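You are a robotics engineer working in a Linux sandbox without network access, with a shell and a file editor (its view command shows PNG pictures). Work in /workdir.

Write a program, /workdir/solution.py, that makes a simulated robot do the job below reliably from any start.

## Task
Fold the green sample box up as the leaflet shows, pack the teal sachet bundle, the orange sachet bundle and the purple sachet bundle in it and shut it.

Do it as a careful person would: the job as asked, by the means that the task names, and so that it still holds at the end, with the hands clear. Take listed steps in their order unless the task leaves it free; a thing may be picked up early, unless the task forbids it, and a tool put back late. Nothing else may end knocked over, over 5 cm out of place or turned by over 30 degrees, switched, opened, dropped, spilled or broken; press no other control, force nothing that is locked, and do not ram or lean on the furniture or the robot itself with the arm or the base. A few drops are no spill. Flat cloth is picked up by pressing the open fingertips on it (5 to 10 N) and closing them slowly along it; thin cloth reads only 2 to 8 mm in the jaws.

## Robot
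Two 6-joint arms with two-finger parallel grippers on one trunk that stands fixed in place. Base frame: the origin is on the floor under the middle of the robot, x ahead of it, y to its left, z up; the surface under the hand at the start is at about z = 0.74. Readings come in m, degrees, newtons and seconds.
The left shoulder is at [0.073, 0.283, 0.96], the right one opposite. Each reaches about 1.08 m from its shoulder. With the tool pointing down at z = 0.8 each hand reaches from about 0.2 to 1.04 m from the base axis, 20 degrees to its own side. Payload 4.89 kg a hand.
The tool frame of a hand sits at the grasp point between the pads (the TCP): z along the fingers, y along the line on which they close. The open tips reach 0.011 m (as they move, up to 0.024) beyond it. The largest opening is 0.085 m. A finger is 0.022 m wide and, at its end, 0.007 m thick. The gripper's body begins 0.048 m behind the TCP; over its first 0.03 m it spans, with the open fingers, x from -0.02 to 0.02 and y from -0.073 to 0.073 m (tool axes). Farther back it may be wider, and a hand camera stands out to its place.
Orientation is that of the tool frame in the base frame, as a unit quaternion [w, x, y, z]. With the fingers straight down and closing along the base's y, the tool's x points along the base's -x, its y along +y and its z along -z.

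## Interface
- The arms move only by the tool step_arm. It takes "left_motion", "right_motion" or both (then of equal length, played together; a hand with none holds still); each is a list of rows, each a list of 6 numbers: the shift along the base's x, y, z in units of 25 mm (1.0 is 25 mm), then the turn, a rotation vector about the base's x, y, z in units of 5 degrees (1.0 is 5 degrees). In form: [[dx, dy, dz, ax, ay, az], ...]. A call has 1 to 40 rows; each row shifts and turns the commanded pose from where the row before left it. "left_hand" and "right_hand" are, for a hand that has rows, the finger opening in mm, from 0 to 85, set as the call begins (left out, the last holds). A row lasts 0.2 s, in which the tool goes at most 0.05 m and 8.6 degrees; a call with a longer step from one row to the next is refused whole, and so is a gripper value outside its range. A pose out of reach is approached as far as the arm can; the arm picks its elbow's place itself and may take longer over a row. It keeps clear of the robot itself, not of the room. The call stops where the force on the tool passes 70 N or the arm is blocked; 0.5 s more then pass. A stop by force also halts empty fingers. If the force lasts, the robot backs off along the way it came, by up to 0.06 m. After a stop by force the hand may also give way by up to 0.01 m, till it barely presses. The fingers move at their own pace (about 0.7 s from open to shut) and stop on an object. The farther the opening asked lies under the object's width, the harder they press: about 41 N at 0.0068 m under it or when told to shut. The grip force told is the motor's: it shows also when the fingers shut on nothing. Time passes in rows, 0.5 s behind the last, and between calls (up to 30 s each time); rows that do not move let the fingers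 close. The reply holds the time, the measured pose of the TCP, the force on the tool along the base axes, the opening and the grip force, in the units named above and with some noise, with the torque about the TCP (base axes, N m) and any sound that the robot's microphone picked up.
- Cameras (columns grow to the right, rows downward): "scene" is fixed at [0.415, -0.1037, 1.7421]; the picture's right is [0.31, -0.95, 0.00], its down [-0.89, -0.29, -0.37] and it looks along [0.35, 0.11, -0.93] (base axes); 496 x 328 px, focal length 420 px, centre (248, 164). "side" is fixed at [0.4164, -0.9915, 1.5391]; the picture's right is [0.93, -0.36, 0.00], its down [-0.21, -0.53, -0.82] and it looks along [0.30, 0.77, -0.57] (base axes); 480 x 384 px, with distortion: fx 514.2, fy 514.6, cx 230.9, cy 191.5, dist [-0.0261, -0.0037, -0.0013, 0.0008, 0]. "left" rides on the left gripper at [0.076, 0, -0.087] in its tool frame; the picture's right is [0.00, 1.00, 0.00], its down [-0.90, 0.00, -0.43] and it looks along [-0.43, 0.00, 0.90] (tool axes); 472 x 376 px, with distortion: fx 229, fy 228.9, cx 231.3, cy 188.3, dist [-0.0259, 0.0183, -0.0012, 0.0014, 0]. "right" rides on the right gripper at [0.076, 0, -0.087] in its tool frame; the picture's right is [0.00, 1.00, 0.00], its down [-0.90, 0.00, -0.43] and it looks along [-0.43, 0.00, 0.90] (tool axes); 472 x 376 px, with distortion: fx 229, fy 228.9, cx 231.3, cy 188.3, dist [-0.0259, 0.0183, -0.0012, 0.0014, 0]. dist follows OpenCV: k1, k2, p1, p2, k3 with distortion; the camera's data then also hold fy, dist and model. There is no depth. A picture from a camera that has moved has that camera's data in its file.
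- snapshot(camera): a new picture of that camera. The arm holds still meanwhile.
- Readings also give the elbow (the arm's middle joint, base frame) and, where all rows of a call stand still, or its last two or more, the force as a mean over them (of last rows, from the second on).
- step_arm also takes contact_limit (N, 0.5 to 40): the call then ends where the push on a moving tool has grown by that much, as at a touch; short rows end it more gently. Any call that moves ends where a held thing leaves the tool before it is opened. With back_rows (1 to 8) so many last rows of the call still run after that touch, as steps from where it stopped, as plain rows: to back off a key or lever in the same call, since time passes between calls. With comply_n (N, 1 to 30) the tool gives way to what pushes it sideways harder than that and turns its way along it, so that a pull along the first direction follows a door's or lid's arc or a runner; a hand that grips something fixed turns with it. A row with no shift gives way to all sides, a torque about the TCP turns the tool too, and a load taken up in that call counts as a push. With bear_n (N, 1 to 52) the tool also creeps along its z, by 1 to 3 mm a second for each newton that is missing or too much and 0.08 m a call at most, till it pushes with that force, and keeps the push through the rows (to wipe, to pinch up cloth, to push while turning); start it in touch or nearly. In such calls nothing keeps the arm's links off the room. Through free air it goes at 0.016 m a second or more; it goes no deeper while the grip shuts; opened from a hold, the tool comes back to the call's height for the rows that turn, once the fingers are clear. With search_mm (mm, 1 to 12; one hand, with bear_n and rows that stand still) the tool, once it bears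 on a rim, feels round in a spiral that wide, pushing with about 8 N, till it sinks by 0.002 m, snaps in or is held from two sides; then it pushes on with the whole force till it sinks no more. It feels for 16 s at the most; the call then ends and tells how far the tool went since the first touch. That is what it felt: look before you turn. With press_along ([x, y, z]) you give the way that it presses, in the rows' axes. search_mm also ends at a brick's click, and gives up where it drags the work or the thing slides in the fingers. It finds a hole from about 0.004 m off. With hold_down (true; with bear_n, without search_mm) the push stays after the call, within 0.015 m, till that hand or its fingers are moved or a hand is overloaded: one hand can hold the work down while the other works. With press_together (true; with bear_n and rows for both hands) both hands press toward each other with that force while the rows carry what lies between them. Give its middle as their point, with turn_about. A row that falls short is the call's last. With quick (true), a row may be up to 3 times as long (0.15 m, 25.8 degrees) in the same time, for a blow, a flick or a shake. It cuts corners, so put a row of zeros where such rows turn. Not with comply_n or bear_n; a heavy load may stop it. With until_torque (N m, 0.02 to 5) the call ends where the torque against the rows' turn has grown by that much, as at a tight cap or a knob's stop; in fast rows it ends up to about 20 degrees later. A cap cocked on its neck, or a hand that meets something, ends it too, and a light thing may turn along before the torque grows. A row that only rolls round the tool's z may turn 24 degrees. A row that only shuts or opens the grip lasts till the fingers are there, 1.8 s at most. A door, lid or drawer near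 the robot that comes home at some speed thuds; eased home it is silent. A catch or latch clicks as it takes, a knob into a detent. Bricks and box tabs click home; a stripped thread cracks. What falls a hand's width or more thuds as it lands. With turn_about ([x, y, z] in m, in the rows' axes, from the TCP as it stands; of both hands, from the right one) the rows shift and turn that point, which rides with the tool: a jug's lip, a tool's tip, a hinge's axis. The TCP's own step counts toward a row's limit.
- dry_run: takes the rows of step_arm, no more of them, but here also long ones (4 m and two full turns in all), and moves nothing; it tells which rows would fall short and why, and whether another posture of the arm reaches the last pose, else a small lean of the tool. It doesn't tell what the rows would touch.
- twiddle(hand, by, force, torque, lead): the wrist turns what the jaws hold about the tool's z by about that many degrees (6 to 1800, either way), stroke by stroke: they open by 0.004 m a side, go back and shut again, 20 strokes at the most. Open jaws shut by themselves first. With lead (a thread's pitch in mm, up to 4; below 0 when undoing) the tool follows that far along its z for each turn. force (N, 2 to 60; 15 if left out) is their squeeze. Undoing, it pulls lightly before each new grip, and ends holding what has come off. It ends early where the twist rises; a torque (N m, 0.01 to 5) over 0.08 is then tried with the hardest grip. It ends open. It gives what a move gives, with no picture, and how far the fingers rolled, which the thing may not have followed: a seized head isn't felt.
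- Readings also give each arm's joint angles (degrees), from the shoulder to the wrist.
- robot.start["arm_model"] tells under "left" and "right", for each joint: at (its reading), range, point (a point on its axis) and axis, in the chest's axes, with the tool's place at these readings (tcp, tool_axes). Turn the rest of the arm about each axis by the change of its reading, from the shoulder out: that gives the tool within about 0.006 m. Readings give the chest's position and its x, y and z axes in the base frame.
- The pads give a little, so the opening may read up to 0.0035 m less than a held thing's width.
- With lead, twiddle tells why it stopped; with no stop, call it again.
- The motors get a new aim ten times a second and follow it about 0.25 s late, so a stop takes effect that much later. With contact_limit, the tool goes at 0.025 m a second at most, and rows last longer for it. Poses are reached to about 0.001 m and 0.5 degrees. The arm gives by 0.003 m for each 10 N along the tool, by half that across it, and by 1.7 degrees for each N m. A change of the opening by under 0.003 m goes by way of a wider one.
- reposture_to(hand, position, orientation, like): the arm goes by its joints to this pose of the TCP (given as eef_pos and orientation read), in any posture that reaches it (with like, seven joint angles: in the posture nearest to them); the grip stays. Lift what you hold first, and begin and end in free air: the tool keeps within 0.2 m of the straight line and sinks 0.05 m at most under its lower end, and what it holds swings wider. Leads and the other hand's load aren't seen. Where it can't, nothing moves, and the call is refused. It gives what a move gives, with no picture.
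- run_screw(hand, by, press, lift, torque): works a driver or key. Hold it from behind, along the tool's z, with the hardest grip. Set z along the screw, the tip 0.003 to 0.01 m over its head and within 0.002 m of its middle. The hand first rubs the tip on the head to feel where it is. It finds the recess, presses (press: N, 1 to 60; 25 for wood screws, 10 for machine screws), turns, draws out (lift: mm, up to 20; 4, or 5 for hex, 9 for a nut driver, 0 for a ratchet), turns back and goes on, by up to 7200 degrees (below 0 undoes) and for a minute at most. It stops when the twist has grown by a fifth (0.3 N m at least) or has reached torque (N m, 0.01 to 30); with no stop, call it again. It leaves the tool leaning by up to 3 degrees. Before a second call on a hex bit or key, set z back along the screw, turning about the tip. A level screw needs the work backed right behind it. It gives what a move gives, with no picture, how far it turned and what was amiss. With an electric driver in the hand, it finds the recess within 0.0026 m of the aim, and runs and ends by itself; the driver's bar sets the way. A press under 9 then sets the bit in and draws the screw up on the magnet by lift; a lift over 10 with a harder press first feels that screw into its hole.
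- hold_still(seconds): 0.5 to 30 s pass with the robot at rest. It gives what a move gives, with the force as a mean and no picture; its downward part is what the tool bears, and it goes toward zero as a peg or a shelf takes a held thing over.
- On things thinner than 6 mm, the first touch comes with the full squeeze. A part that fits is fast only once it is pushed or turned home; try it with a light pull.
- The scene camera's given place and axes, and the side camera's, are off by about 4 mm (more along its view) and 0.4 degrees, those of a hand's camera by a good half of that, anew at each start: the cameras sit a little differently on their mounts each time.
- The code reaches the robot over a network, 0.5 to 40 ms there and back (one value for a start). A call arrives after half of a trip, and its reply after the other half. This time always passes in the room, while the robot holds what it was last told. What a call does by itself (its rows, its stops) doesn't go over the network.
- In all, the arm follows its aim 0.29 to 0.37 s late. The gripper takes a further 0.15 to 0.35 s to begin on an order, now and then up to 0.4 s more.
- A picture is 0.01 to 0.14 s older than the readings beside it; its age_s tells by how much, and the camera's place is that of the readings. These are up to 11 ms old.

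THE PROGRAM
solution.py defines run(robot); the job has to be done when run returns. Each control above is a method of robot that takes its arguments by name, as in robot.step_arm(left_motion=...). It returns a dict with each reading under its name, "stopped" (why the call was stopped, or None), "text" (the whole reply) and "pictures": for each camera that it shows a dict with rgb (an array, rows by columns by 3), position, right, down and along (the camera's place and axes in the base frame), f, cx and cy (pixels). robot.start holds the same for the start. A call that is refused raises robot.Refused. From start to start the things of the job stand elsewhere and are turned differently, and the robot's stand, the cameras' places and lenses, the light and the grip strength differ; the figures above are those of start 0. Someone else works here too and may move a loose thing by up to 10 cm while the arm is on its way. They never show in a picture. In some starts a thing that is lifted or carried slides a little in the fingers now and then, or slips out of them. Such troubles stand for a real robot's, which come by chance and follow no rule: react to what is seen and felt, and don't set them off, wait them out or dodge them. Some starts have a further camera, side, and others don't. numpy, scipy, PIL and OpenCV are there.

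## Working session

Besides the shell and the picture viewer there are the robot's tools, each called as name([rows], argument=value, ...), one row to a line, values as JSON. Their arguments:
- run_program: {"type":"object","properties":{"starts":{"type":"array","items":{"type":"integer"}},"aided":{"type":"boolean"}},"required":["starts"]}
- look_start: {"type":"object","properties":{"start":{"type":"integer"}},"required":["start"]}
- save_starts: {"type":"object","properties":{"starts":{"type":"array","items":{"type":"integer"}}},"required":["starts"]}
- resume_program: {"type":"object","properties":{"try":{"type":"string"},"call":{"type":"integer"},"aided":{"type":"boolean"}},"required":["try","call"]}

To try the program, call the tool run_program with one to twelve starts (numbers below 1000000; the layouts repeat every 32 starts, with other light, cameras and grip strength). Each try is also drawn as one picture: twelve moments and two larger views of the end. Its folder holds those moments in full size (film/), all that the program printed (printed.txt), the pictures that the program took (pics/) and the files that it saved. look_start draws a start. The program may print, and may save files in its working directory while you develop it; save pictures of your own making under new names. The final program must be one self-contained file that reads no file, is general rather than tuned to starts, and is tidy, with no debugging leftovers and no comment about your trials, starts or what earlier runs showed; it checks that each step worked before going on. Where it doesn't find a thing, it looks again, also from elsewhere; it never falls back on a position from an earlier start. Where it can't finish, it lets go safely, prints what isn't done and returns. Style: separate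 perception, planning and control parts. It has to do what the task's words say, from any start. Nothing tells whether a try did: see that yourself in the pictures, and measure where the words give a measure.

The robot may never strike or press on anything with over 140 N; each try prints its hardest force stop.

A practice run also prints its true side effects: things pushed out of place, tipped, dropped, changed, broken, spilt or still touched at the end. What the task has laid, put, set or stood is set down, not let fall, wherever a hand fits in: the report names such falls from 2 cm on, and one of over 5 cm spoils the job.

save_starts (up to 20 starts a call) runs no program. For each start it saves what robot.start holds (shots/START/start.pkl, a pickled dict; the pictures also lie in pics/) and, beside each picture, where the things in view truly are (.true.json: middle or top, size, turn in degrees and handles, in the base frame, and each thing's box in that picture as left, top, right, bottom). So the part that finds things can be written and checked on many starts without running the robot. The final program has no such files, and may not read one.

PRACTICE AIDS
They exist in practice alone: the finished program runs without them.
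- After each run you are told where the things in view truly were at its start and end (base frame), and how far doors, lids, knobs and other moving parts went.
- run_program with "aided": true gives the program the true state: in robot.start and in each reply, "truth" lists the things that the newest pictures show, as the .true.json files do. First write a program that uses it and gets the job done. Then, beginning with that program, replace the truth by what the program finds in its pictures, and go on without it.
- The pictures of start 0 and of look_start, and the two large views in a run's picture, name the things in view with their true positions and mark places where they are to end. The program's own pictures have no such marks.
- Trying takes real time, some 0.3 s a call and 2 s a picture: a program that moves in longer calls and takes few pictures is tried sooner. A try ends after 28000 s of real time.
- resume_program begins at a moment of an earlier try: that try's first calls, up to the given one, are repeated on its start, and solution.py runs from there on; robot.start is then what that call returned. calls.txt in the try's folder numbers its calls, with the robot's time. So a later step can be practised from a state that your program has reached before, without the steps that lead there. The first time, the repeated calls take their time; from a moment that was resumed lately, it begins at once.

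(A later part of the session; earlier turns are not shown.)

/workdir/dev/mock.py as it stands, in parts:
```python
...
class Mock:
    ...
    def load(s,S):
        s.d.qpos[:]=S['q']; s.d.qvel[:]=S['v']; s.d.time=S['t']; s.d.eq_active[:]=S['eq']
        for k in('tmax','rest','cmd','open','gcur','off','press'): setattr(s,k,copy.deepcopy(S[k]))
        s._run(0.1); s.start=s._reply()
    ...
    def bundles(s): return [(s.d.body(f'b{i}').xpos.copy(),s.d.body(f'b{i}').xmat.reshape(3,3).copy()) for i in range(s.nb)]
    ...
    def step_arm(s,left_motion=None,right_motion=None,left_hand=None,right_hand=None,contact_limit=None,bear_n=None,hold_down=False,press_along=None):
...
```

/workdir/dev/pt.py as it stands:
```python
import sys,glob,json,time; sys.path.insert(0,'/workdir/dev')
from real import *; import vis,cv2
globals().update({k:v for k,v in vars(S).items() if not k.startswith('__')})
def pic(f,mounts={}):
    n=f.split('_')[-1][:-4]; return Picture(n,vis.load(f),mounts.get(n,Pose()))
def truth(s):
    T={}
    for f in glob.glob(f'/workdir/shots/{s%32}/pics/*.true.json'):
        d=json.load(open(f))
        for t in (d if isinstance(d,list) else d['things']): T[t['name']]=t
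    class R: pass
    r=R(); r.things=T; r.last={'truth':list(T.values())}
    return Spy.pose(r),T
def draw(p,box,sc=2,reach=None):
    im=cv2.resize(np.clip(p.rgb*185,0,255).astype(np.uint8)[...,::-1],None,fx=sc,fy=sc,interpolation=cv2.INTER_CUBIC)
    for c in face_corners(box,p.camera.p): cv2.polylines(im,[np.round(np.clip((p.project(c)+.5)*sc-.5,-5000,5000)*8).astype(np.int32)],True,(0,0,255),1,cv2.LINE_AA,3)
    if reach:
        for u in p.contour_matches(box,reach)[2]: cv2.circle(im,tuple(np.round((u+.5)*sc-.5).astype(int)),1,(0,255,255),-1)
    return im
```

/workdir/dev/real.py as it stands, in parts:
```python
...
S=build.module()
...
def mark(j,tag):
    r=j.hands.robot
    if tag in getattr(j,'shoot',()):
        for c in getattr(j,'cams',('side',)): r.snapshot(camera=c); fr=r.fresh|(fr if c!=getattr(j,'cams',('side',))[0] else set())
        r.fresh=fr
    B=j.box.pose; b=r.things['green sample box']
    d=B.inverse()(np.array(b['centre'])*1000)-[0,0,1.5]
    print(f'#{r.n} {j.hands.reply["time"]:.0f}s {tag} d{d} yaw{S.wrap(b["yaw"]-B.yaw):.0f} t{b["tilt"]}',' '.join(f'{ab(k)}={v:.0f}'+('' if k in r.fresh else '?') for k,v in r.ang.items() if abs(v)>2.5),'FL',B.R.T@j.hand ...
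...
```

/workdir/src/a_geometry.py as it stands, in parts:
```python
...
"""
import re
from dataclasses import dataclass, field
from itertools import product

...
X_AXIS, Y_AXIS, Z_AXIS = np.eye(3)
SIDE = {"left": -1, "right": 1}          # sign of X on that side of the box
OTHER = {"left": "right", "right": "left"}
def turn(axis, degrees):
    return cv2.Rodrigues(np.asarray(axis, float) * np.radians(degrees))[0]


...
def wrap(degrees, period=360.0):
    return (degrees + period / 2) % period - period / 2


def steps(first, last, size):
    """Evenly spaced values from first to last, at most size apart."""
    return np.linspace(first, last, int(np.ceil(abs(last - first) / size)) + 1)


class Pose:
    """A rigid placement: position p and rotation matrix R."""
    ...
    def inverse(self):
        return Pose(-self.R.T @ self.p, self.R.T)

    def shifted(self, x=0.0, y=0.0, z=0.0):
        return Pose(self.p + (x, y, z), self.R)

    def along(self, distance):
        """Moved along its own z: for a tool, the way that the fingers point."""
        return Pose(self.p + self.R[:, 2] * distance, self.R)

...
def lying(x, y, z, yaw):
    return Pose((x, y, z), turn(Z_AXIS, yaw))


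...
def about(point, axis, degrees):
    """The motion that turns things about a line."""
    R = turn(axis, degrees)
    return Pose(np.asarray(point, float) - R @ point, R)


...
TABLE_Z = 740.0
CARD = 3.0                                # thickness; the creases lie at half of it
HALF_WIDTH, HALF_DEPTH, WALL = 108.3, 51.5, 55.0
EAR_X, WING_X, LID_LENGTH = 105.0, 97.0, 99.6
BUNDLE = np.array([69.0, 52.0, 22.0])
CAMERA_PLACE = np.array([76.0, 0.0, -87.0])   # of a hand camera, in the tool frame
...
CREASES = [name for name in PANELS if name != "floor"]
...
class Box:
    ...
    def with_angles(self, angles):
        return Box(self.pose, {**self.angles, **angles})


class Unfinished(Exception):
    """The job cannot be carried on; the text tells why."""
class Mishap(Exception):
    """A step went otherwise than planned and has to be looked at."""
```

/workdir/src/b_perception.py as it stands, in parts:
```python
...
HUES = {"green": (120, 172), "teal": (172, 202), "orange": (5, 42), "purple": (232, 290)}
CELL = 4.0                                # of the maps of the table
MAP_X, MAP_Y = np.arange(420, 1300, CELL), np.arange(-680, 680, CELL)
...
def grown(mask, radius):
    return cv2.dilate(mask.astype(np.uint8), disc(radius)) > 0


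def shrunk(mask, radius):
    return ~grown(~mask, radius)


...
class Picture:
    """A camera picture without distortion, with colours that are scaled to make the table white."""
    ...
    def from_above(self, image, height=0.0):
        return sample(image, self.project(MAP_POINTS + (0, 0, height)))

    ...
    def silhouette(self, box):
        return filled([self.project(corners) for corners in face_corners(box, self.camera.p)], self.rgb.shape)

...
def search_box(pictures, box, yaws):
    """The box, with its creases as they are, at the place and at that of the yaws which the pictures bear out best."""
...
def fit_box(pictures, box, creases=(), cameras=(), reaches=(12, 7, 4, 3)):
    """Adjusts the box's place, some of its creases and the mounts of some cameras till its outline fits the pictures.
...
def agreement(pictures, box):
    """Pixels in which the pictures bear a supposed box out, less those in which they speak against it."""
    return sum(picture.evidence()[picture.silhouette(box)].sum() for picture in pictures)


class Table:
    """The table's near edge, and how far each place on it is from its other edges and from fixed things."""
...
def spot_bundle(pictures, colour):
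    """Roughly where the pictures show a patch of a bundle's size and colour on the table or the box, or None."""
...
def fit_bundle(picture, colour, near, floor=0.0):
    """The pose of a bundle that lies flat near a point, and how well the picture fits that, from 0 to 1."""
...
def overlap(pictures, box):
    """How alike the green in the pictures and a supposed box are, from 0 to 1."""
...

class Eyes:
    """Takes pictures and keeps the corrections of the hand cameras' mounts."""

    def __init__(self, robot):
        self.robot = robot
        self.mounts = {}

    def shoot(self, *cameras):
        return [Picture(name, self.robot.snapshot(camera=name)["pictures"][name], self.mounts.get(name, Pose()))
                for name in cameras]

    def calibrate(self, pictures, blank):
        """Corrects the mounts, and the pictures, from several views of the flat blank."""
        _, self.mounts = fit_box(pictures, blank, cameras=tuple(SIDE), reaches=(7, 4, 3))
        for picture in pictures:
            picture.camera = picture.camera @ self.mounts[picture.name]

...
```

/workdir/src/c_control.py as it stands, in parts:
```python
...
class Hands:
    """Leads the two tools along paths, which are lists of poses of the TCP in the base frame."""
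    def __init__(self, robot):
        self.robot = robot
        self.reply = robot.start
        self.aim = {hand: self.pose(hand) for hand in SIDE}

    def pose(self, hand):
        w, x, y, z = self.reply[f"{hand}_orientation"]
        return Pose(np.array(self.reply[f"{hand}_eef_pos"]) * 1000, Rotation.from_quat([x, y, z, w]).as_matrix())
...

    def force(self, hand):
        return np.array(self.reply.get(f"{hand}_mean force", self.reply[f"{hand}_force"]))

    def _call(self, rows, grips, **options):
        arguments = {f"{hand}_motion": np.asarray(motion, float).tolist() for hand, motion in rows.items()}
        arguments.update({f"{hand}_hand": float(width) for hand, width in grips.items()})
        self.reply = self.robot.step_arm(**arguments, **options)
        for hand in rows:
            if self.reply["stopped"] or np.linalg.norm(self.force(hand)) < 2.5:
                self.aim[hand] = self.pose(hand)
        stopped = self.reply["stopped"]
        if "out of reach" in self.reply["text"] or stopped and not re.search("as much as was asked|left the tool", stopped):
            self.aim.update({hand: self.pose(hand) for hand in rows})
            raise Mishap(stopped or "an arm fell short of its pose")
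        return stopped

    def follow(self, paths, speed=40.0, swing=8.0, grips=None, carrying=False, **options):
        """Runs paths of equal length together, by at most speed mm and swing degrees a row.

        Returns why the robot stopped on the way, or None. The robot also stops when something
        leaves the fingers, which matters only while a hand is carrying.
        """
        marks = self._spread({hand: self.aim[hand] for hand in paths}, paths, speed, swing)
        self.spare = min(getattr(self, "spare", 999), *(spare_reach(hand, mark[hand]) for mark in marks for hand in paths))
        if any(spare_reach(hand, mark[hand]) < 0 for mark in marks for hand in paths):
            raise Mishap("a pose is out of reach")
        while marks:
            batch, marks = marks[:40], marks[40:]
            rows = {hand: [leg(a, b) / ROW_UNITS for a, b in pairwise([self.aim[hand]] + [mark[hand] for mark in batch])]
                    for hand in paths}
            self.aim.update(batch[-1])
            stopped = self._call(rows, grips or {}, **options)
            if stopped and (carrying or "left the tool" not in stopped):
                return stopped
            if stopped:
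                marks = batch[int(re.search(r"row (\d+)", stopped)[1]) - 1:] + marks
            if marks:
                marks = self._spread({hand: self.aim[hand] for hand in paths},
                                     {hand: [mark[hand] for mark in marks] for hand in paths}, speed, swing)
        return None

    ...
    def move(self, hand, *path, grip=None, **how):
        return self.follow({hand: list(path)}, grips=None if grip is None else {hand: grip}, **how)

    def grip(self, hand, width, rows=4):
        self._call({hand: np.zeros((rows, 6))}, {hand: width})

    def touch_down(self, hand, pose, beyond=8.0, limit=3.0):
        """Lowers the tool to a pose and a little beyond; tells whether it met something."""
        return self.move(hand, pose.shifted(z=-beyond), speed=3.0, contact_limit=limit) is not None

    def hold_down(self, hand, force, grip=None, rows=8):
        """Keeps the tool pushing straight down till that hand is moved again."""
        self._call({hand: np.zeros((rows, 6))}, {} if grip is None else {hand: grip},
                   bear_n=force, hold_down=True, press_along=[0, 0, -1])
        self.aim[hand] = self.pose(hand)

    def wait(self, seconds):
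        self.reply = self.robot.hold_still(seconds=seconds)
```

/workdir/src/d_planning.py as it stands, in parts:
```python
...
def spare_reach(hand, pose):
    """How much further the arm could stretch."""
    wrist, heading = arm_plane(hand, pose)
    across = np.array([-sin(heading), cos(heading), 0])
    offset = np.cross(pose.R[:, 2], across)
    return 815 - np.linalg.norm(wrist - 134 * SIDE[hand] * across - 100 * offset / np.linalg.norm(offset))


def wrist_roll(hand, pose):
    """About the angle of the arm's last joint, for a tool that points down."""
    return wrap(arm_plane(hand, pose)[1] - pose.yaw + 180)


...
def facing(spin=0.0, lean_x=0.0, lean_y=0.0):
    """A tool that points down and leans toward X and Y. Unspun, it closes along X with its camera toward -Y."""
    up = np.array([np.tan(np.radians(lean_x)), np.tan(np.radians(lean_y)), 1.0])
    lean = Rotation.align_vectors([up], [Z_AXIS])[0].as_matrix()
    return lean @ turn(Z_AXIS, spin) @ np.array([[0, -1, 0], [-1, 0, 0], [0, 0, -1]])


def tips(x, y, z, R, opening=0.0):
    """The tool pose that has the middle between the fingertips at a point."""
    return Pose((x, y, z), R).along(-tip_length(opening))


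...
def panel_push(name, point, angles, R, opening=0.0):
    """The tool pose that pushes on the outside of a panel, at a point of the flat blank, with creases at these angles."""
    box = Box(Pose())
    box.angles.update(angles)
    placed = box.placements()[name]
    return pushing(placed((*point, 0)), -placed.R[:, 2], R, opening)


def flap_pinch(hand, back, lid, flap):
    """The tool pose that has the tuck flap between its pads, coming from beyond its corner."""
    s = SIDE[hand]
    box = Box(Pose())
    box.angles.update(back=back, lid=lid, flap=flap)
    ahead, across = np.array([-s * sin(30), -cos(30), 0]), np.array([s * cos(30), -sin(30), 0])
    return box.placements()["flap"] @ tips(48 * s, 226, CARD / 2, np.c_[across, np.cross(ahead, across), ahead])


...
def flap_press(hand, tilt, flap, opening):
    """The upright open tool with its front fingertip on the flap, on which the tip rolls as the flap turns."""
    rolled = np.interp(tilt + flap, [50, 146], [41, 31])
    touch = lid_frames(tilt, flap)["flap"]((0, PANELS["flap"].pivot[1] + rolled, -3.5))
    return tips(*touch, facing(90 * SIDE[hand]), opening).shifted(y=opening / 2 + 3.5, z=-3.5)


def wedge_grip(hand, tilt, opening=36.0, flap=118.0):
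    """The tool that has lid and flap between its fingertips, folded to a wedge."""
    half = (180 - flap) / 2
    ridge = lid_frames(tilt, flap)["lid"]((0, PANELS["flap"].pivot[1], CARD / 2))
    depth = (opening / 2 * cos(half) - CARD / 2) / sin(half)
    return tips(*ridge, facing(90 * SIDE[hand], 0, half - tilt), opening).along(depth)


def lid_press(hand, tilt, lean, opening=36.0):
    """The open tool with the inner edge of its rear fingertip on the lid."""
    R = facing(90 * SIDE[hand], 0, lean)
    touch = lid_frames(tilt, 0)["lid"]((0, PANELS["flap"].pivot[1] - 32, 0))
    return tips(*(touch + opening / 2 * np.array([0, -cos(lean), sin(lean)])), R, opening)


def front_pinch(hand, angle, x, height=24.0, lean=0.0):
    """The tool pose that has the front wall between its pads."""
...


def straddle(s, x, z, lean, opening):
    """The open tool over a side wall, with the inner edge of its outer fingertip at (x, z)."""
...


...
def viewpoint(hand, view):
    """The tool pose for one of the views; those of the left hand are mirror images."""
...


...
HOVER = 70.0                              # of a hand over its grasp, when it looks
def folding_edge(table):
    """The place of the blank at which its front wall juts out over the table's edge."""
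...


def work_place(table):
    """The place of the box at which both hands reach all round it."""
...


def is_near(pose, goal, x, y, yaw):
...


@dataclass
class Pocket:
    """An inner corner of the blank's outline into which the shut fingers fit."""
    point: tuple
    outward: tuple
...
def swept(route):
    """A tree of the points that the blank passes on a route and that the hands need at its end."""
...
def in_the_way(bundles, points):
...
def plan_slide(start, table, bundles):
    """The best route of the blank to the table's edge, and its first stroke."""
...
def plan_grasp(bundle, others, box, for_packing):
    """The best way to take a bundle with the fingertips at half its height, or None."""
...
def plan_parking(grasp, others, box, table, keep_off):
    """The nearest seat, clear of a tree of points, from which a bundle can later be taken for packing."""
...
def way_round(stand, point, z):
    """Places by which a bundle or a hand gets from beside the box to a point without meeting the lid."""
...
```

```bash
cd /workdir; python3 - <<'E'
p='src/c_control.py'; s=open(p).read()
s=s.replace('''        self.aim = {hand: self.pose(hand) for hand in SIDE}

''','''        self.aim = {hand: self.pose(hand) for hand in SIDE}
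        self.clicks = 0

''',1)
s=s.replace('''        self.reply = self.robot.step_arm(**arguments, **options)
''','''        self.reply = self.robot.step_arm(**arguments, **options)
        self.clicks += "click" in str(self.reply.get("heard"))
''')
s=s.replace('''for mark in marks for hand in paths))
        if any''','''for mark in marks for hand in paths))  # dev
        if any''')
s=s.replace('''    def grip(self, hand''','''    def travel(self, paths, **how):
        """Like follow, through free air: a wrist that has far to turn takes the way that its stops allow."""
        for hand, path in paths.items():
            first, last = self.aim[hand], path[0]
            if abs(wrist_roll(hand, first) - wrist_roll(hand, last)) > 165:
                self.move(hand, Pose((first.p + last.p) / 2, turn(Z_AXIS, -90) @ facing()), swing=8.5)
        return self.follow(paths, speed=48, swing=8.5, **how)

    def grip(self, hand''')
s=s.replace('''    def touch_down(self, hand, pose, beyond=8.0, limit=3.0):
        """Lowers the tool to a pose and a little beyond; tells whether it met something."""
        return self.move(hand, pose.shifted(z=-beyond), speed=3.0, contact_limit=limit) is not None
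''','''    def touch_down(self, hand, pose, beyond=8.0, limit=3.0, **how):
        """Lowers the tool to a pose and a little beyond, till it meets something; returns how far over the pose it is."""
        self.move(hand, pose.shifted(z=-beyond), speed=3.0, contact_limit=limit, **how)
        return self.pose(hand).p[2] - pose.p[2]
''')
open(p,'w').write(s)

p='src/b_perception.py'; s=open(p).read()
s=s.replace('''class Eyes:
''','''def has_moved(picture, box, table):
    """Whether a picture shows green over the table where a supposed box is not."""
    stray = picture.from_above(picture.green & ~grown(picture.silhouette(box), 4)) > 0.5
    return np.sum(shrunk(stray, 1) & (table.room > 10)) * CELL ** 2 > 800


class Eyes:
''')
a=s.index('    def calibrate(self')
s=s[:a]+'''    def at_start(self):
        return [Picture(name, self.robot.start["pictures"][name], Pose()) for name in SIDE]

    def calibrate(self, pictures, blank):
        """Corrects the mounts, and the pictures, from several views of the flat blank; returns the blank."""
        blank, self.mounts = fit_box(pictures, blank, cameras=CAMERAS, reaches=(7, 4, 3))
        for picture in pictures:
            picture.camera = picture.camera @ self.mounts[picture.name]
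        return blank


def find_blank(pictures):
    """The flat blank, wherever it lies, or None."""
    blank = fit_box(pictures, search_box(pictures, Box(lying(800, 0, TABLE_Z, 0)), range(0, 360, 6)))[0]
    return blank if overlap(pictures, blank) > 0.7 else None


def find_box(pictures, expected, bent, doubtful):
    """The box as the pictures show it, or None. Bent creases are measured; doubtful ones may be at any angle."""
    def merit(supposed):
        return agreement(pictures, supposed)

    box = fit_box(pictures, expected, bent)[0]
    if overlap(pictures, box) < 0.85:
        found = search_box(pictures, expected, expected.pose.yaw + np.arange(-48, 49, 6))
        box = max(box, fit_box(pictures, found, bent)[0], key=merit)
    for name in 2 * list(doubtful):
        other = max((box.with_angles({name: angle}) for angle in range(0, 121, 10)), key=merit)
        if merit(other) > merit(box) + 100:
            box = fit_box(pictures, other, bent)[0]
    return box if overlap(pictures, box) > 0.6 else None
'''
s=s.replace('''CELL = 4.0 ''','''CAMERAS = ("scene", "left", "right")
CELL = 4.0 ''')
open(p,'w').write(s)

p='src/a_geometry.py'; s=open(p).read()
s=s.replace('''BUNDLE = np.array''','''COLOURS = ("teal", "orange", "purple")
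BUNDLE = np.array''')
open(p,'w').write(s)
E
rm src/e_job.py
cat > src/e_bench.py <<'E'
# ======================================================================================
# The bench: what is known of the things on it, and moves in the box frame
# ======================================================================================

class Bench:
    def __init__(self, robot):
        self.hands, self.eyes = Hands(robot), Eyes(robot)
        self.box, self.table = None, None
        self.bundles = {}                 # poses by colour
        self.locked = set()               # creases that cannot move any more
        self.confirmed = False

    def stand(self):
        """A frame at the box that is square to the robot, however the box is turned."""
        x, y, _ = self.box.pose((0, 25, 0)) if self.box else (760, 0, 0)
        return lying(np.clip(x, 640, 780), np.clip(y, -60, 60), TABLE_Z, -90)

    def withdraw(self, view="lookout"):
        self.hands.travel({hand: [self.stand() @ viewpoint(hand, view)] for hand in SIDE}, grips=dict.fromkeys(SIDE, 85))

    def pictures_from(self, view):
        self.withdraw(view)
        return self.eyes.shoot(*CAMERAS)

    def survey(self):
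        """Finds the blank, the bundles and the table, and calibrates the cameras on the blank."""
        pictures = self.eyes.at_start()
        for first_view in ("overview", "wide", "oblique"):
            pictures += self.pictures_from(first_view)
            self.box = find_blank(pictures[-3:])
            if self.box:
                pictures += self.pictures_from("oblique") + self.pictures_from("lookout")
                if min(overlap(pictures[k:k + 3], fit_box(pictures[k:k + 3], self.box, reaches=(3,))[0]) for k in (-9, -6, -3)) > 0.85:
                    break
            pictures = []
        else:
            raise Unfinished("the flat box is not to be seen")
        pictures = [picture for picture in pictures if not self.box or overlap([picture], self.box) > 0.7]
        self.box = self.eyes.calibrate(pictures, self.box)
        for colour in COLOURS:
            self.find_bundle(colour, pictures)
        self.table = Table(pictures, self.box, self.bundles)
        self.mark("survey")

    def look(self, expected=()):
        """Withdraws the hands and finds the box, some of whose creases should by now be at the expected angles."""
        supposed = self.box.with_angles(dict(expected))
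        bent = [name for name in CREASES if (supposed.angles[name] > 10 or name in expected) and name not in self.locked]
        for view in ("lookout", "overview", "wide"):
            box = find_box(self.pictures_from(view), supposed, bent, doubtful=expected)
            if box:
                self.box, self.confirmed = box, False
                self.mark("look")
                return
        raise Unfinished("the box is not to be seen")

    def confirm(self):
        """Before the box is first touched after a look, makes sure that it is still there."""
        if not self.confirmed and has_moved(self.eyes.shoot("scene")[0], self.box, self.table):
            raise Mishap("the box is no longer where it was")
        self.confirmed = True

    def floor_under(self, point):
        x, y, _ = np.abs(self.box.pose.inverse()(point))
        return CARD if x < HALF_WIDTH and y < HALF_DEPTH else 0.0

    def find_bundle(self, colour, pictures=()):
        """Finds a bundle in these pictures or else in new ones, from one view after another."""
        for view in (None, "overview", "wide", "lookout", "oblique"):
            pictures = self.pictures_from(view) if view else pictures
            spot = spot_bundle(pictures, colour) if pictures else None
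            if spot is not None:
                fits = [fit_bundle(picture, colour, spot, self.floor_under(spot)) for picture in pictures]
                self.bundles[colour] = max(fits, key=lambda fit: fit[1])[0]
                return
        raise Unfinished(f"the {colour} bundle is not to be seen")

    def inspect_bundles(self, hand, near):
        """Measures, with a hand's camera, the bundles that should be near a point; returns the colours of those seen."""
        picture, seen = self.eyes.shoot(hand)[0], []
        for colour, known in self.bundles.items():
            if np.linalg.norm((known.p - near)[:2]) < 120:
                pose, quality = fit_bundle(picture, colour, known.p, self.floor_under(known.p))
                self.mark(f"inspect {colour} {quality:.2f}", colour, pose)
                if quality > 0.75:
                    self.bundles[colour] = pose
                    seen.append(colour)
        return seen

    def others(self, colour):
        return [pose for name, pose in self.bundles.items() if name != colour]

    def go(self, hand, *path, **how):
        return self.hands.move(hand, *(self.box.pose @ pose for pose in path), **how)

    def here(self, hand):
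        return self.box.pose.inverse() @ self.hands.aim[hand]

    def back_off(self):
        """Sets down whatever is held and draws both hands straight back."""
        for hand in SIDE:
            if self.hands.holds(hand):
                self.hands.touch_down(hand, self.hands.pose(hand), beyond=100)
                self.hands.grip(hand, min(max(self.hands.opening(hand) + 8, 30), 85))
        for hand in SIDE:
            tool = self.hands.pose(hand)
            if tool.p[2] < TABLE_Z + 220:
                clear = tool.along(-70)
                self.hands.move(hand, clear, clear.shifted(x=-20, z=max(TABLE_Z + 170 - clear.p[2], 0)), speed=20)
E
cat > src/f_folding.py <<'E'
# ======================================================================================
# Skills: the box
# ======================================================================================

CREASING = 4.0                            # seconds for which a crease is kept bent, so that it takes a set


def slide(bench, stroke):
    """Leads the flat blank through a stroke, caught between the shut fingers of both hands."""
    hands, first, last = bench.hands, stroke.places[:1], stroke.places[-1:]

    def caged(places, gap, z):
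        """Beyond the table's edge, where the card may sag, a finger goes lower."""
        paths = {hand: [place @ pocket.tool(gap, z) for place in places] for hand, pocket in stroke.pockets.items()}
        return {hand: [tool.shifted(z=-np.clip((bench.table.edge - 25 - tool.p[0]) / 6, 0, 6)) for tool in path]
                for hand, path in paths.items()}

    hands.travel(caged(first, 8, 50), grips=dict.fromkeys(SIDE, 0))
    bench.confirm()
    hands.follow(caged(first, 8, 7), speed=20)
    for hand in SIDE:
        if hands.touch_down(hand, caged(first, 8, 0)[hand][0], beyond=3, limit=2) > CARD / 2:
            raise Mishap("a finger came down on the card")
    hands.follow(caged(first, 1, -0.5), speed=4)
    bench.mark("caged")
    hands.follow(caged(stroke.places, 1, -0.5), speed=12, swing=4)
    bench.box.pose = last[0]
    bench.mark("slid")
    hands.follow(caged(last, 7, 1), speed=8)
    hands.follow(caged(last, 7, 50))


def hold(bench, hand, x, y, R, opening=85, over=100):
    """Pins the card to the table with two fingertips."""
    pose = tips(x, y, CARD, R, opening)
    bench.go(hand, pose.shifted(z=over), grip=opening)
    bench.confirm()
    bench.go(hand, pose.shifted(z=12), speed=20)
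    if bench.hands.touch_down(hand, bench.box.pose @ pose) > 9:
        raise Mishap("the fingers did not get down on the card")
    bench.hands.hold_down(hand, 35)


def lift_off(bench, hand):
    bench.go(hand, bench.here(hand).shifted(z=90))


def pinch_front(bench, hand, x, **how):
    pose = front_pinch(hand, bench.box.angles["front"], x, **how)
    bench.go(hand, pose.along(-65), grip=35)
    bench.confirm()
    bench.go(hand, pose, speed=20)
    bench.hands.grip(hand, 0)
    bench.mark(f"pinched {bench.hands.opening(hand):.1f}")
    if not bench.hands.holds(hand):
        raise Mishap("the front wall is not between the fingers")


def let_go(bench, hand):
    bench.hands.grip(hand, 30, 2)
    bench.go(hand, bench.here(hand).along(-70))


def shift_box(bench, goal):
    """Draws the box to a place by its front wall."""
    hand = "left" if bench.box.pose.p[1] > 0 else "right"
    pinch_front(bench, hand, 0, height=32)
    bench.hands.move(hand, goal @ bench.here(hand), speed=10, swing=4)
    bench.box.pose = goal
    let_go(bench, hand)


def fold_front(bench):
    """Pushes the front wall up from beneath, where it juts out over the table's edge."""
    arc = [panel_push("front", (50, -97), {"front": angle}, facing(0, 8, np.interp(angle, [20, 100], [-48, -28])))
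           for angle in steps(-15, 142, 5)]
    bench.go("right", arc[0].shifted(y=-35, z=80), grip=0)
    hold(bench, "left", -35, 8, facing(), over=80)
    bench.go("right", arc[0].shifted(y=-35), arc[0], speed=15)
    bench.go("right", *arc)
    bench.hands.wait(CREASING)
    bench.mark("front bent")
    bench.go("right", *arc[:15:-1], arc[16].shifted(y=-25, z=70))
    lift_off(bench, "left")


def lift_back(bench):
    """Lifts the blank by its front wall to get a finger under the lid, which then raises lid and back wall."""
    R = facing(0, 52)
    bench.go("right", tips(150, 224, 120, R), grip=0)
    pinch_front(bench, "left", -20)
    bench.go("left", front_pinch("left", 70, -20).shifted(z=25), front_pinch("left", 50, -20).shifted(z=80), speed=10, swing=4)
    bench.mark("lifted")
    bench.go("right", tips(150, 224, 18, R), tips(70, 224, 18, R), speed=20)
    bench.go("left", front_pinch("left", 62, -20).shifted(z=1), speed=10, swing=4)
    bench.mark("set down")
    let_go(bench, "left")
    hold(bench, "left", -20, -5, facing())
    bench.mark("held")
    bench.go("right", *behind_lid(13, 88), *behind_lid(88, 34))
    bench.go("right", bench.here("right").shifted(x=150))
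    lift_off(bench, "left")


def fold_back(bench):
    """Bends the back wall far over, with the holding hand out of the lid's way on the side wall."""
    arc = behind_lid(bench.box.angles["back"] - 10, 146)
    bench.go("right", arc[0].shifted(x=150, z=40), grip=0)
    hold(bench, "left", -185, 0, facing(-90, -20), opening=60)
    bench.go("right", arc[0].shifted(x=150), *arc)
    bench.hands.wait(CREASING)
    bench.mark("back bent")
    bench.go("right", *behind_lid(146, 68))
    bench.go("right", bench.here("right").shifted(x=130), bench.here("right").shifted(x=150, y=-80, z=60))
    lift_off(bench, "left")


def fold_ears(bench, hand):
    s = SIDE[hand]
    R = facing(90 * s, 35 * s, -12)
    bench.go(hand, tips(230 * s, -40, 140, R), grip=0)
    hold(bench, OTHER[hand], -45 * s, -5, facing())
    for wall, t in (("front", -1), ("back", 1)):
        ear = f"{hand} {wall} ear"
        arc = [panel_push(ear, (141 * s, 76 * t), {wall: np.interp(angle, [0, 60, 135], [bench.box.angles[wall], 88, 74]), ear: angle}, R)
               for angle in steps(-15, 140, 8)]
        bench.go(hand, arc[0].shifted(x=55 * s, z=60), arc[0].shifted(x=40 * s), arc[0], speed=25)
        bench.go(hand, *arc)
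        bench.hands.wait(CREASING)
        bench.mark(ear)
        bench.go(hand, *arc[:9:-1], arc[9].shifted(x=45 * s, z=50))
    bench.go(hand, tips(230 * s, -20, 140, R))
    lift_off(bench, OTHER[hand])


def raise_side(bench, hand):
    """Lifts the box to get a finger under a side wall, stands that up and bends its top over. The box stays held."""
    s, holder = SIDE[hand], OTHER[hand]
    outer, top, inner = side_creases(hand)
    R, x = facing(-90 * s, 50 * s), -35 * s
    bench.hands.travel({hand: [bench.box.pose @ tips(262 * s, -10, 60, R)]}, grips={hand: 0})
    pinch_front(bench, holder, x)
    bench.go(hand, tips(262 * s, -10, 12, R), speed=20)
    bench.go(holder, front_pinch(holder, min(bench.box.angles["front"], 86) - 10, x).shifted(z=64), speed=10, swing=4)
    bench.go(hand, tips(205 * s, -10, 12, R), speed=20)
    bench.mark("under")
    bench.go(holder, front_pinch(holder, 88, x).shifted(z=-2), speed=10, swing=4)
    rise = [panel_push(inner, (202 * s, -10), {outer: angle}, R) for angle in steps(14, 80, 6)]
    over = [panel_push(inner, (178 * s, -5), {outer: 91, top: angle, inner: angle / 5},
                       facing(-90 * s, s * np.interp(angle, [30, 90], [50, 35]), -8)) for angle in steps(0, 96, 8)]
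    bench.go(hand, *rise)
    bench.go(hand, *over, speed=6)
    bench.hands.wait(CREASING - 1)
    bench.mark("top bent")
    bench.go(hand, *over[::-2], tips(155 * s, -10, 55, R), tips(205 * s, -10, 70, R), speed=15)


def press_ears(bench, hand):
    """Holds the box down by the two ears of one side, and draws front and back wall upright by them."""
    R, x = facing(90 * SIDE[hand], 0, -10), 110 * SIDE[hand]
    bench.go(hand, tips(x, 0, 110, R, 48), grip=48)
    bench.confirm()
    bench.go(hand, tips(x, 2, 66, R, 48), speed=25)
    bench.hands.touch_down(hand, bench.box.pose @ tips(x, 2, 52, R, 48))
    for opening in (48, 30, 12):
        bench.hands.hold_down(hand, 12, opening, 5)


def ease(bench, hand):
    """Takes the weight of a hand off what it presses on, so that it only keeps that from rising."""
    seated = bench.hands.pose(hand).p[2]
    for _ in range(10):
        bench.go(hand, bench.here(hand).shifted(z=1.5))
        if bench.hands.pose(hand).p[2] > seated + 2.5:
            return


def lock_side(bench, hand):
    """Squeezes a double wall together and presses it down, so that its tabs take."""
    s = SIDE[hand]
    for _ in range(3):
        bench.go(hand, straddle(s, 110.5, 25, 0, 26), straddle(s, 110.5, 16, 0, 26), grip=26, speed=6)
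        bench.mark("down")
        bench.go(hand, straddle(s, 110, 16, 0, 9.6), grip=0, speed=2.5)
        bench.mark(f"squeezed {bench.hands.opening(hand):.1f}")
        if bench.hands.opening(hand) < 11.5:
            break
    bench.hands.grip(hand, 26, 2)
    bench.go(hand, tips(105 * s, 0, 75, facing(), 26))
    bench.go(hand, tips(104 * s, 0, 68, facing()), grip=0)
    bench.hands.touch_down(hand, bench.box.pose @ tips(104 * s, 0, 60, facing()))
    bench.hands.hold_down(hand, 20)
    bench.mark("seated")
    bench.go(hand, tips(104 * s, 0, 110, facing()))


def fold_side(bench, hand):
    """Folds a side wall up, over the ears and down inside."""
    s, holder = SIDE[hand], OTHER[hand]
    first = not bench.locked
    raise_side(bench, hand)
    if first:
        let_go(bench, holder)
        bench.look(dict(zip(side_creases(hand), (45, 45, 5))))
        bench.go(hand, straddle(s, 220, 100, 48, 46), grip=46)
        press_ears(bench, holder)
    bench.mark("held")
    bench.go(hand, straddle(s, 190, 45, 48, 46), grip=46)
    bench.go(hand, straddle(s, 147, 54, 48, 46), straddle(s, 128, 53, 48, 46), straddle(s, 110, 45, 48, 46), speed=7)
    if first:
        ease(bench, holder)
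    bench.mark("over")
    bench.go(hand, *[straddle(s, 110, np.interp(lean, [14, 48], [36, 45]), lean, 46) for lean in steps(48, 14, 4)])
    bench.mark("straddle")
    bench.go(hand, straddle(s, 110, 30, 7, 35), grip=35)
    lock_side(bench, hand)
    let_go(bench, holder)


def fold_wing(bench, hand):
    s, holder, wing = SIDE[hand], OTHER[hand], f"{hand} wing"
    R = facing(90 * s, 35 * s, -8)
    arc = [panel_push(wing, (136 * s, 164), {"back": np.interp(angle, [0, 60, 135], [88, 88, 83]),
                                             "lid": np.interp(angle, [0, 30, 90, 135], [0, 7, 0, -6]), wing: angle}, R)
           for angle in steps(-25, 145, 8)]
    bench.go(hand, arc[0].shifted(x=70 * s, y=-40, z=60), grip=0)
    pinch_front(bench, holder, -45 * s, height=34, lean=20)
    bench.go(hand, arc[0].shifted(x=50 * s), arc[0], speed=25)
    bench.go(hand, *arc)
    bench.hands.wait(CREASING)
    bench.mark(wing)
    bench.go(hand, *arc[:10:-1], arc[10].shifted(x=45 * s, z=30), arc[10].shifted(x=60 * s, y=-50, z=110))
    let_go(bench, holder)


def fold_flap(bench):
    """Bends the tuck flap only so far that it keeps the spring with which it will hold the lid shut."""
    start = flap_pinch("right", *(bench.box.angles[name] for name in ("back", "lid", "flap")))
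    bench.go("right", start.along(-70).shifted(z=50), grip=45)
    pinch_front(bench, "left", -45, height=34, lean=20)
    bench.go("right", start.along(-60), start, speed=15)
    bench.hands.grip("right", 0)
    bench.mark(f"flap pinched {bench.hands.opening('right'):.1f}")
    if not bench.hands.holds("right"):
        raise Mishap("the flap is not between the fingers")
    arc = [flap_pinch("right", 84, np.interp(angle, [0, 60], [0, -8]), angle) for angle in steps(0, 108, 6)]
    bench.go("right", *arc)
    bench.hands.wait(CREASING - 1)
    bench.mark("flap bent")
    bench.go("right", *arc[:9:-1])
    bench.hands.grip("right", 20, 2)
    bench.go("right", bench.here("right").along(-70))
    let_go(bench, "left")


def shut_lid(bench):
    """Folds lid and flap to a wedge between the fingers, leads the flap in behind the front wall and presses the lid home."""
    hand, angles = "right", bench.box.angles
    tilt, flap = angles["lid"] + angles["back"] - 90, angles["flap"]
    path = [flap_press(hand, tilt + (28 - tilt) * t ** 2, flap + (118 - flap) * t, 50) for t in np.linspace(0, 1, 16)]
    bench.go(hand, path[0].shifted(y=-15, z=40), grip=50)
    bench.confirm()
    bench.go(hand, path[0].shifted(z=12), *path, speed=7)
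    bench.mark("leaning")
    bench.go(hand, *[wedge_grip(hand, 28)] * 3, grip=36, speed=4)
    bench.mark("wedged")
    bench.go(hand, *[wedge_grip(hand, angle) for angle in steps(28, 68, 3)])
    bench.mark("flap in")
    bench.go(hand, *[lid_press(hand, 68 + 9 * t, -37 + 47 * t) for t in np.linspace(0, 1, 9)])
    bench.mark("released")
    bench.go(hand, *[lid_press(hand, angle, 10) for angle in steps(77, 91, 2)], speed=3)
    bench.hands.wait(CREASING - 1)
    bench.mark("down")
    bench.go(hand, bench.here(hand).shifted(z=35), speed=6)
    bench.mark("lifted")
E
cat > src/g_packing.py <<'E'
# ======================================================================================
# Skills: the bundles
# ======================================================================================

CARRY = 32.0                              # of a bundle over the table: just clear of the others
SLOTS = {"teal": -44.0, "orange": 44.0}   # X of the first two; nearer the side walls there is no room for the hand


def reach_over(bench, hand, tool, opening):
    """Brings an empty hand over a pose, round the lid if that stands up."""
    hover = tool.shifted(z=HOVER)
    ways = way_round(bench.stand(), tool.p, 170) if bench.box.angles["back"] > 10 and not bench.floor_under(tool.p) else []
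    bench.hands.travel({hand: [Pose(way, hover.R) for way in ways] + [hover]}, grips={hand: opening})


def fetch(bench, colour, for_packing):
    """Takes a bundle, after a close look at it, and lifts it a little. Returns the grasp."""
    hands, grasp = bench.hands, None
    for _ in range(4):
        known, before = bench.bundles[colour], grasp
        grasp = plan_grasp(known, bench.others(colour), bench.box, for_packing)
        if not grasp:
            raise Mishap(f"the {colour} bundle cannot be taken where it lies")
        if before and before.hand != grasp.hand:
            bench.withdraw()
        reach_over(bench, grasp.hand, grasp.seat @ grasp.tool, grasp.opening)
        if colour not in bench.inspect_bundles(grasp.hand, known.p):
            raise Mishap(f"the {colour} bundle is no longer where it was")
        seen = bench.bundles[colour]
        swing = wrap(seen.yaw - known.yaw, 180)
        if np.linalg.norm(seen.p - known.p) < 12 and abs(swing) < 10:
            break
    grasp.seat = lying(*seen.p, grasp.seat.yaw + swing)
    tool = grasp.seat @ grasp.tool
    hands.move(grasp.hand, tool.shifted(z=30), speed=20)
    if hands.move(grasp.hand, tool, speed=5, contact_limit=6):
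        raise Mishap(f"the fingers did not get down beside the {colour} bundle")
    hands.grip(grasp.hand, 0)
    bench.mark(f"gripped {hands.opening(grasp.hand):.1f}", colour)
    check_grip(bench, colour, grasp)
    return grasp


def check_grip(bench, colour, grasp):
    if abs(bench.hands.opening(grasp.hand) - grasp.width + 1.5) > 4:
        raise Mishap(f"the {colour} bundle is not in the fingers")


def carry(bench, colour, grasp, seats, **how):
    if bench.hands.move(grasp.hand, *(seat @ grasp.tool for seat in seats), carrying=True, **how):
        raise Mishap(f"the {colour} bundle slipped out of the fingers")
    check_grip(bench, colour, grasp)


def set_down(bench, colour, grasp, seat, early=np.inf):
    """Lowers a bundle till it rests and lets it go; not, and returns False, if it rests earlier than allowed."""
    hands, tool = bench.hands, seat @ grasp.tool
    height = hands.touch_down(grasp.hand, tool, limit=4, carrying=True)
    bench.mark(f"set down {height:.1f}", colour)
    check_grip(bench, colour, grasp)
    if height > early:
        return False
    hands.grip(grasp.hand, grasp.width + 5)
    hands.move(grasp.hand, tool.shifted(z=25), speed=10)
    hands.move(grasp.hand, tool.shifted(z=HOVER))
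    bench.bundles[colour] = seat @ lying(0, 0, 0, 90 * (grasp.width == BUNDLE[1]))
    if colour not in bench.inspect_bundles(grasp.hand, seat.p):
        raise Mishap(f"the {colour} bundle does not lie where it was set down")
    return True


def park(bench, colour, keep_off):
    """Puts a bundle somewhere else on the table."""
    grasp = fetch(bench, colour, for_packing=False)
    seat = plan_parking(grasp, bench.others(colour), bench.box, bench.table, keep_off)
    carry(bench, colour, grasp, [grasp.seat.shifted(z=CARRY), seat.shifted(z=CARRY), seat.shifted(z=20)], speed=25)
    set_down(bench, colour, grasp, seat)


def pack(bench, colour, x):
    """Sets a bundle down in the box, across it."""
    grasp = fetch(bench, colour, for_packing=True)
    hand, box = grasp.hand, bench.box.pose
    over_wall = WALL + 14
    ways = [Pose(way, box.R) for way in way_round(box, grasp.seat.p, CARRY)[::-1]]
    if bench.floor_under(grasp.seat.p):
        ways = [grasp.seat.shifted(z=over_wall)]
    carry(bench, colour, grasp, [grasp.seat.shifted(z=CARRY), *ways], speed=25)
    held, quality = fit_bundle(bench.eyes.shoot(hand)[0], colour, ways[-1].p, ways[-1].p[2] - TABLE_Z)
    slid = ways[-1].inverse()(held.p)[1] if quality > 0.75 else 0.0
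    bench.mark(f"in hand {slid:.1f} {quality:.2f}", colour, held)
    seat = box @ Pose((x, -slid, CARD))
    beside = Pose((*(ways[-1].p + 0.3 * (seat.p - ways[-1].p))[:2], TABLE_Z + over_wall), box.R)
    if has_moved(bench.eyes.shoot("scene")[0], bench.box, bench.table):
        raise Mishap("the box is no longer where it was")
    carry(bench, colour, grasp, [beside, seat.shifted(z=over_wall - CARD), seat.shifted(z=32)], speed=22)
    if not set_down(bench, colour, grasp, seat, early=7):
        carry(bench, colour, grasp, [seat.shifted(z=over_wall - CARD), beside, ways[-1]], speed=22)
        raise Mishap(f"the {colour} bundle does not go in")


def gap_between(bench):
    """X of the middle of the gap between the first two bundles in the box, and its width."""
    faces_x = []
    for colour, x in SLOTS.items():
        corners = (bench.box.pose.inverse() @ bench.bundles[colour])([(*BUNDLE[:2] / 2 * signs, 0) for signs in product((-1, 1), repeat=2)])
        faces_x.append(corners[:, 0].max() if x < 0 else corners[:, 0].min())
    return np.mean(faces_x), faces_x[1] - faces_x[0]


def spread(bench, hand):
    """Parts the first two bundles by opening the fingers between them, so far that the lid's wings still pass them."""
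    R, middle = facing(0, 0, -14), gap_between(bench)[0]
    bench.go(hand, tips(middle, 0, 85, R), grip=0)
    bench.go(hand, tips(middle, 0, 33, R), speed=20)
    if bench.go(hand, tips(middle, 0, 11, R), speed=5, contact_limit=6):
        raise Mishap("the fingers did not get between the bundles")
    bench.go(hand, *[tips(0, 0, 11, R)] * 4, grip=57)
    bench.mark(f"spread {bench.hands.opening(hand):.1f}")
    bench.hands.grip(hand, 45, 2)
    bench.go(hand, tips(0, 0, 85, R))
    bench.inspect_bundles(hand, bench.box.pose.p)
E
cat > src/h_job.py <<'E'
# ======================================================================================
# The job
# ======================================================================================

TRIES = 3


def tried(bench, skill, *arguments):
    """Runs a skill; after a mishap the hands back off. Tells whether it ran to its end."""
    try:
        skill(bench, *arguments)
        return True
    except Mishap as mishap:
        print(f"{skill.__name__}: {mishap}")
        bench.back_off()
        return False


def move_aside(bench, colours, keep_off):
    """Parks the first of these bundles that can be taken."""
    for colour in colours:
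        if plan_grasp(bench.bundles[colour], bench.others(colour), bench.box, for_packing=False):
            if not tried(bench, park, colour, keep_off):
                bench.find_bundle(colour)
            return
    raise Unfinished(f"the {colours[0]} bundle cannot be taken where it lies")


def bring_to_edge(bench):
    """Slides the blank till its front wall juts out over the table's edge, with the bundles clear of it and in reach."""
    for _ in range(16):
        there = is_near(bench.box.pose, folding_edge(bench.table), 9, 25, 4)
        route, stroke = ([bench.box.pose], None) if there else plan_slide(bench.box.pose, bench.table, bench.bundles)
        keep_off = swept(route)
        awkward = in_the_way(bench.bundles, keep_off) + [
            colour for colour, pose in bench.bundles.items() if not plan_grasp(pose, bench.others(colour), bench.box, for_packing=True)]
        if awkward:
            move_aside(bench, awkward, keep_off)
        elif there:
            return
        else:
            tried(bench, slide, stroke)
        bench.look()
    raise Unfinished("the blank does not get to the table's edge")


def bring_to_work_place(bench):
    for _ in range(TRIES):
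        if is_near(bench.box.pose, work_place(bench.table), 22, 40, 8):
            return
        tried(bench, shift_box, work_place(bench.table))
        bench.look()
    raise Unfinished("the box does not get within reach")


def fold(bench, skill, arguments, expected, share=0.75, prepare=bring_to_work_place):
    """Repeats a fold till its creases are seen to keep a share of the expected angles."""
    for _ in range(TRIES):
        prepare(bench)
        tried(bench, skill, *arguments)
        bench.look(expected)
        if all(bench.box.angles[name] > share * angle for name, angle in expected.items()):
            return
    raise Unfinished(f"these creases do not stay folded: {', '.join(expected)}")


def fold_tray(bench):
    fold(bench, fold_front, (), {"front": 79}, prepare=bring_to_edge)
    fold(bench, lift_back, (), {"back": 40}, share=0.5)
    fold(bench, fold_back, (), {"back": 76})
    for hand in ("right", "left"):
        fold(bench, fold_ears, (hand,), {f"{hand} front ear": 80, f"{hand} back ear": 80})
    for hand in ("right", "left"):
        shut = dict(zip(side_creases(hand), (90, 92, 87)))
        fold(bench, fold_side, (hand,), shut, share=0.85)
        shut.update({f"{hand} front ear": 89, f"{hand} back ear": 89})
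        bench.box.angles.update(shut)
        bench.locked.update(shut)


def is_packed(bench, colour):
    x, y, _ = np.abs(bench.box.pose.inverse()(bench.bundles[colour].p))
    return x < 75 and y < 20


def pack_bundles(bench):
    for colour in COLOURS:
        for _ in range(2 * TRIES):
            bring_to_work_place(bench)
            if colour not in SLOTS and gap_between(bench)[1] < 69:
                tried(bench, spread, "right")
                continue
            packed = tried(bench, pack, colour, SLOTS.get(colour) or gap_between(bench)[0])
            bench.look()
            if packed and is_packed(bench, colour):
                break
            bench.find_bundle(colour)
        else:
            raise Unfinished(f"the {colour} bundle is not in the box")


def shut_box(bench):
    for hand in ("left", "right"):
        fold(bench, fold_wing, (hand,), {f"{hand} wing": 85}, share=0.85)
    fold(bench, fold_flap, (), {"flap": 55}, share=0.6)
    bring_to_work_place(bench)
    tried(bench, shut_lid)
    bench.look({"lid": 90, "flap": 90})
    if bench.box.angles["lid"] < 84:
        raise Unfinished("the lid does not stay shut")


def run(robot):
    bench = Bench(robot)
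    stages = {"finding the things": Bench.survey, "folding the box": fold_tray, "packing the bundles": pack_bundles, "shutting the box": shut_box}
    for number, stage in enumerate(stages.values()):
        try:
            stage(bench)
        except (Unfinished, Mishap, robot.Refused) as trouble:
            print(f"Not done: {', '.join(list(stages)[number:])} ({trouble})")
            with suppress(Mishap, robot.Refused):
                bench.back_off()
            return
    print("The box is folded, packed and shut.")
E
python3 - <<'E'
p='/workdir/src/d_planning.py'; s=open(p).read()
s=s.replace('''def flap_pinch(''','''def behind_lid(first, last):
    """Tool poses with which a finger behind the lid turns it and the back wall from one angle to another."""
    return [tips(*about((0, HALF_DEPTH, CARD / 2), X_AXIS, angle)((70, 224, -27)), facing(0, 52)) for angle in steps(first, last, 5)]


def flap_pinch(''')
open(p,'w').write(s)
p='/workdir/src/a_geometry.py'; s=open(p).read()
s=s.replace('''

@dataclass
class Box:''','''

def side_creases(side):
    return [f"{side} {part}" for part in ("outer", "top", "inner")]


@dataclass
class Box:''')
s=s.replace("import re\n","import re\nfrom contextlib import suppress\n")
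open(p,'w').write(s)
p='/workdir/src/c_control.py'; s=open(p).read()
s=s.replace('''    def force(self''','''    def holds(self, hand):
        return self.opening(hand) > 0.7 and self.reply[f"{hand}_grasp_force"] > 15

    def force(self''')
open(p,'w').write(s)
E
grep -rh "grasp_force\|opening" runs/0[12]*/calls.txt | head -5; tail -5 runs/029_start22/calls.txt | cut -c1-300; ls runs/029_start22 runs/029_start22/film; grep -rh -i "pinch\|opening" runs/*/printed.txt | head -20 | cut -c1-220
```

```text
191 398.1 s step_arm
192 399.1 s step_arm
193 402.7 s step_arm
194 402.7 s snapshot
195 402.7 s snapshot
runs/029_start22:
calls.txt
film
film.png
pics
printed.txt
solution.py

runs/029_start22/film:
00_186s.png
01_208s.png
02_220s.png
03_248s.png
04_276s.png
05_292s.png
06_322s.png
07_322s.png
08_353s.png
09_379s.png
10_399s.png
11_403s.png
dict_keys(['stopped', 'text', 'time', 'left_eef_pos', 'left_orientation', 'left_force', 'left_moment', 'left_opening', 'left_grasp_force', 'left_joint angles', 'left_elbow', 'right_eef_pos', 'right_orientation', 'right_f
left_opening: 0.085
right_opening: 0.085
dict_keys(['stopped', 'text', 'time', 'left_eef_pos', 'left_orientation', 'left_force', 'left_moment', 'left_opening', 'left_grasp_force', 'left_joint angles', 'left_elbow', 'right_eef_pos', 'right_orientation', 'right_f
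left_opening: 0.085
right_opening: 0.0001
left_opening: 0.0
right_opening: 0.0
['stopped', 'text', 'time', 'left_eef_pos', 'left_orientation', 'left_force', 'left_mean force', 'left_moment', 'left_opening', 'left_grasp_force', 'left_joint angles', 'left_elbow', 'right_eef_pos', 'right_orientation',
#29 386s flap pinched d[0.2 0.3 0.5] yaw0 t0 front=88 back=85 lfe=89 lbe=89 lo=90 lt=93 li=86 lw=85 rfe=89? rbe=89? ro=90? rt=92? ri=87? rw=84 FL [-0.3  0.   0.3] FR [ 0.2 -0.1 -0. ]
```

```bash
cd /workdir/dev; cat > dummy.py <<'E'
"""kinematic dry run: reach and wrist range of every skill"""
from pt import *
import pickle,inspect
def go(s,dx=0,dy=0,dyaw=0,edge=None):
    st=pickle.load(open(f'/workdir/shots/{s}/start.pkl','rb')); rep={}
    class R:
        start=st; Refused=KeyError; t=0
        def __init__(r): r.d=dict(st)
        def step_arm(r,**k):
            name=next((f.function for f in inspect.stack(0)[::-1] if f.function in('slide','park','pack','spread','shift_box','fold_front','lift_back','fold_back','fold_ears','fold_side','fold_wing','fold_flap','shut_lid','withdraw')),'?')
            for h in SIDE:
                if h+'_motion' in k:
                    p=b.hands.pose(h); n=len(k[h+'_motion'])
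                    for row in k[h+'_motion']:
                        row=np.array(row); assert np.linalg.norm(row[:3])*25<=50 and np.linalg.norm(row[3:])*5<=8.6,(name,row)
                        p=Pose(p.p+row[:3]*25,turn(row[3:],5)@p.R); e=rep.setdefault(name,[999,0]); e[0]=min(e[0],spare_reach(h,p)); e[1]=max(e[1],abs(wrist_roll(h,p)))
                    r.d[h+'_eef_pos']=p.p/1000; r.d[h+'_orientation']=np.roll(Rotation.from_matrix(p.R).as_quat(),1)
                if h+'_hand' in k: r.d[h+'_opening']=k[h+'_hand']/1000
            r.t+=n*.2+.5; r.d['text']=''; return dict(r.d)
        def hold_still(r,seconds): r.t+=seconds; return dict(r.d)
    r=R(); b=S.Bench(r)
    P=[pic(f'/workdir/shots/{s}/pics/000_{c}.png') for c in('scene','left','right')]; tp,T=truth(s)
    b.bundles={c:lying(*np.array(T[c+' sachet bundle']['centre'][:2])*1000,740,T[c+' sachet bundle']['yaw']) for c in COLOURS}
    b.box=Box(tp); b.table=Table(P,b.box,b.bundles)
    S.Bench.mark=lambda *a:None; S.Bench.confirm=lambda s:None; S.Bench.inspect_bundles=lambda s,h,n:COLOURS; S.check_grip=lambda *a:None; S.Hands.holds=lambda s,h:True
    S.has_moved=lambda *a:False; S.fit_bundle=lambda *a:(Pose(),0); S.Eyes.shoot=lambda s,*a:[None]*3; S.gap_between=lambda b:(0,72)
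    def td(s,hand,pose,**k): s.move(hand,pose,speed=3); return 0
    S.Hands.touch_down=td
    def look(s,expected=()):
        s.withdraw(); s.box=s.box.with_angles(dict(expected))
        if s.box.angles['front']>0: s.box.pose=lying(*(work_place(s.table).p+(dx,dy,0)),-90+dyaw)
        if s.locked: s.box.angles.update(front=88,back=88)
    S.Bench.look=look
    for v in VIEWS: b.withdraw(v)
    try: fold_tray(b); pack_bundles(b); spread(b,'right'); shut_box(b)
    except Unfinished as e: print('UNF',e)
    print(s,f'e{b.table.edge:.0f} {r.t:.0f}s',' '.join(f'{k}:{v[0]:.0f}/{v[1]:.0f}' for k,v in rep.items()))
if __name__=='__main__':
    go(22); go(12); go(12,21,39,7); go(12,21,-39,-7); go(12,21,-39,7); go(12,21,39,-7); go(0,-21,39,7); go(24)
E
python3 dummy.py
```

```text
Traceback (most recent call last):
  File "/workdir/dev/dummy.py", line 2, in <module>
    from pt import *
  File "/workdir/dev/pt.py", line 2, in <module>
    from real import *; import vis,cv2
    ^^^^^^^^^^^^^^^^^^
  File "/workdir/dev/real.py", line 60, in <module>
    S.Job.mark=mark
    ^^^^^
AttributeError: module 'sol' has no attribute 'Job'
```

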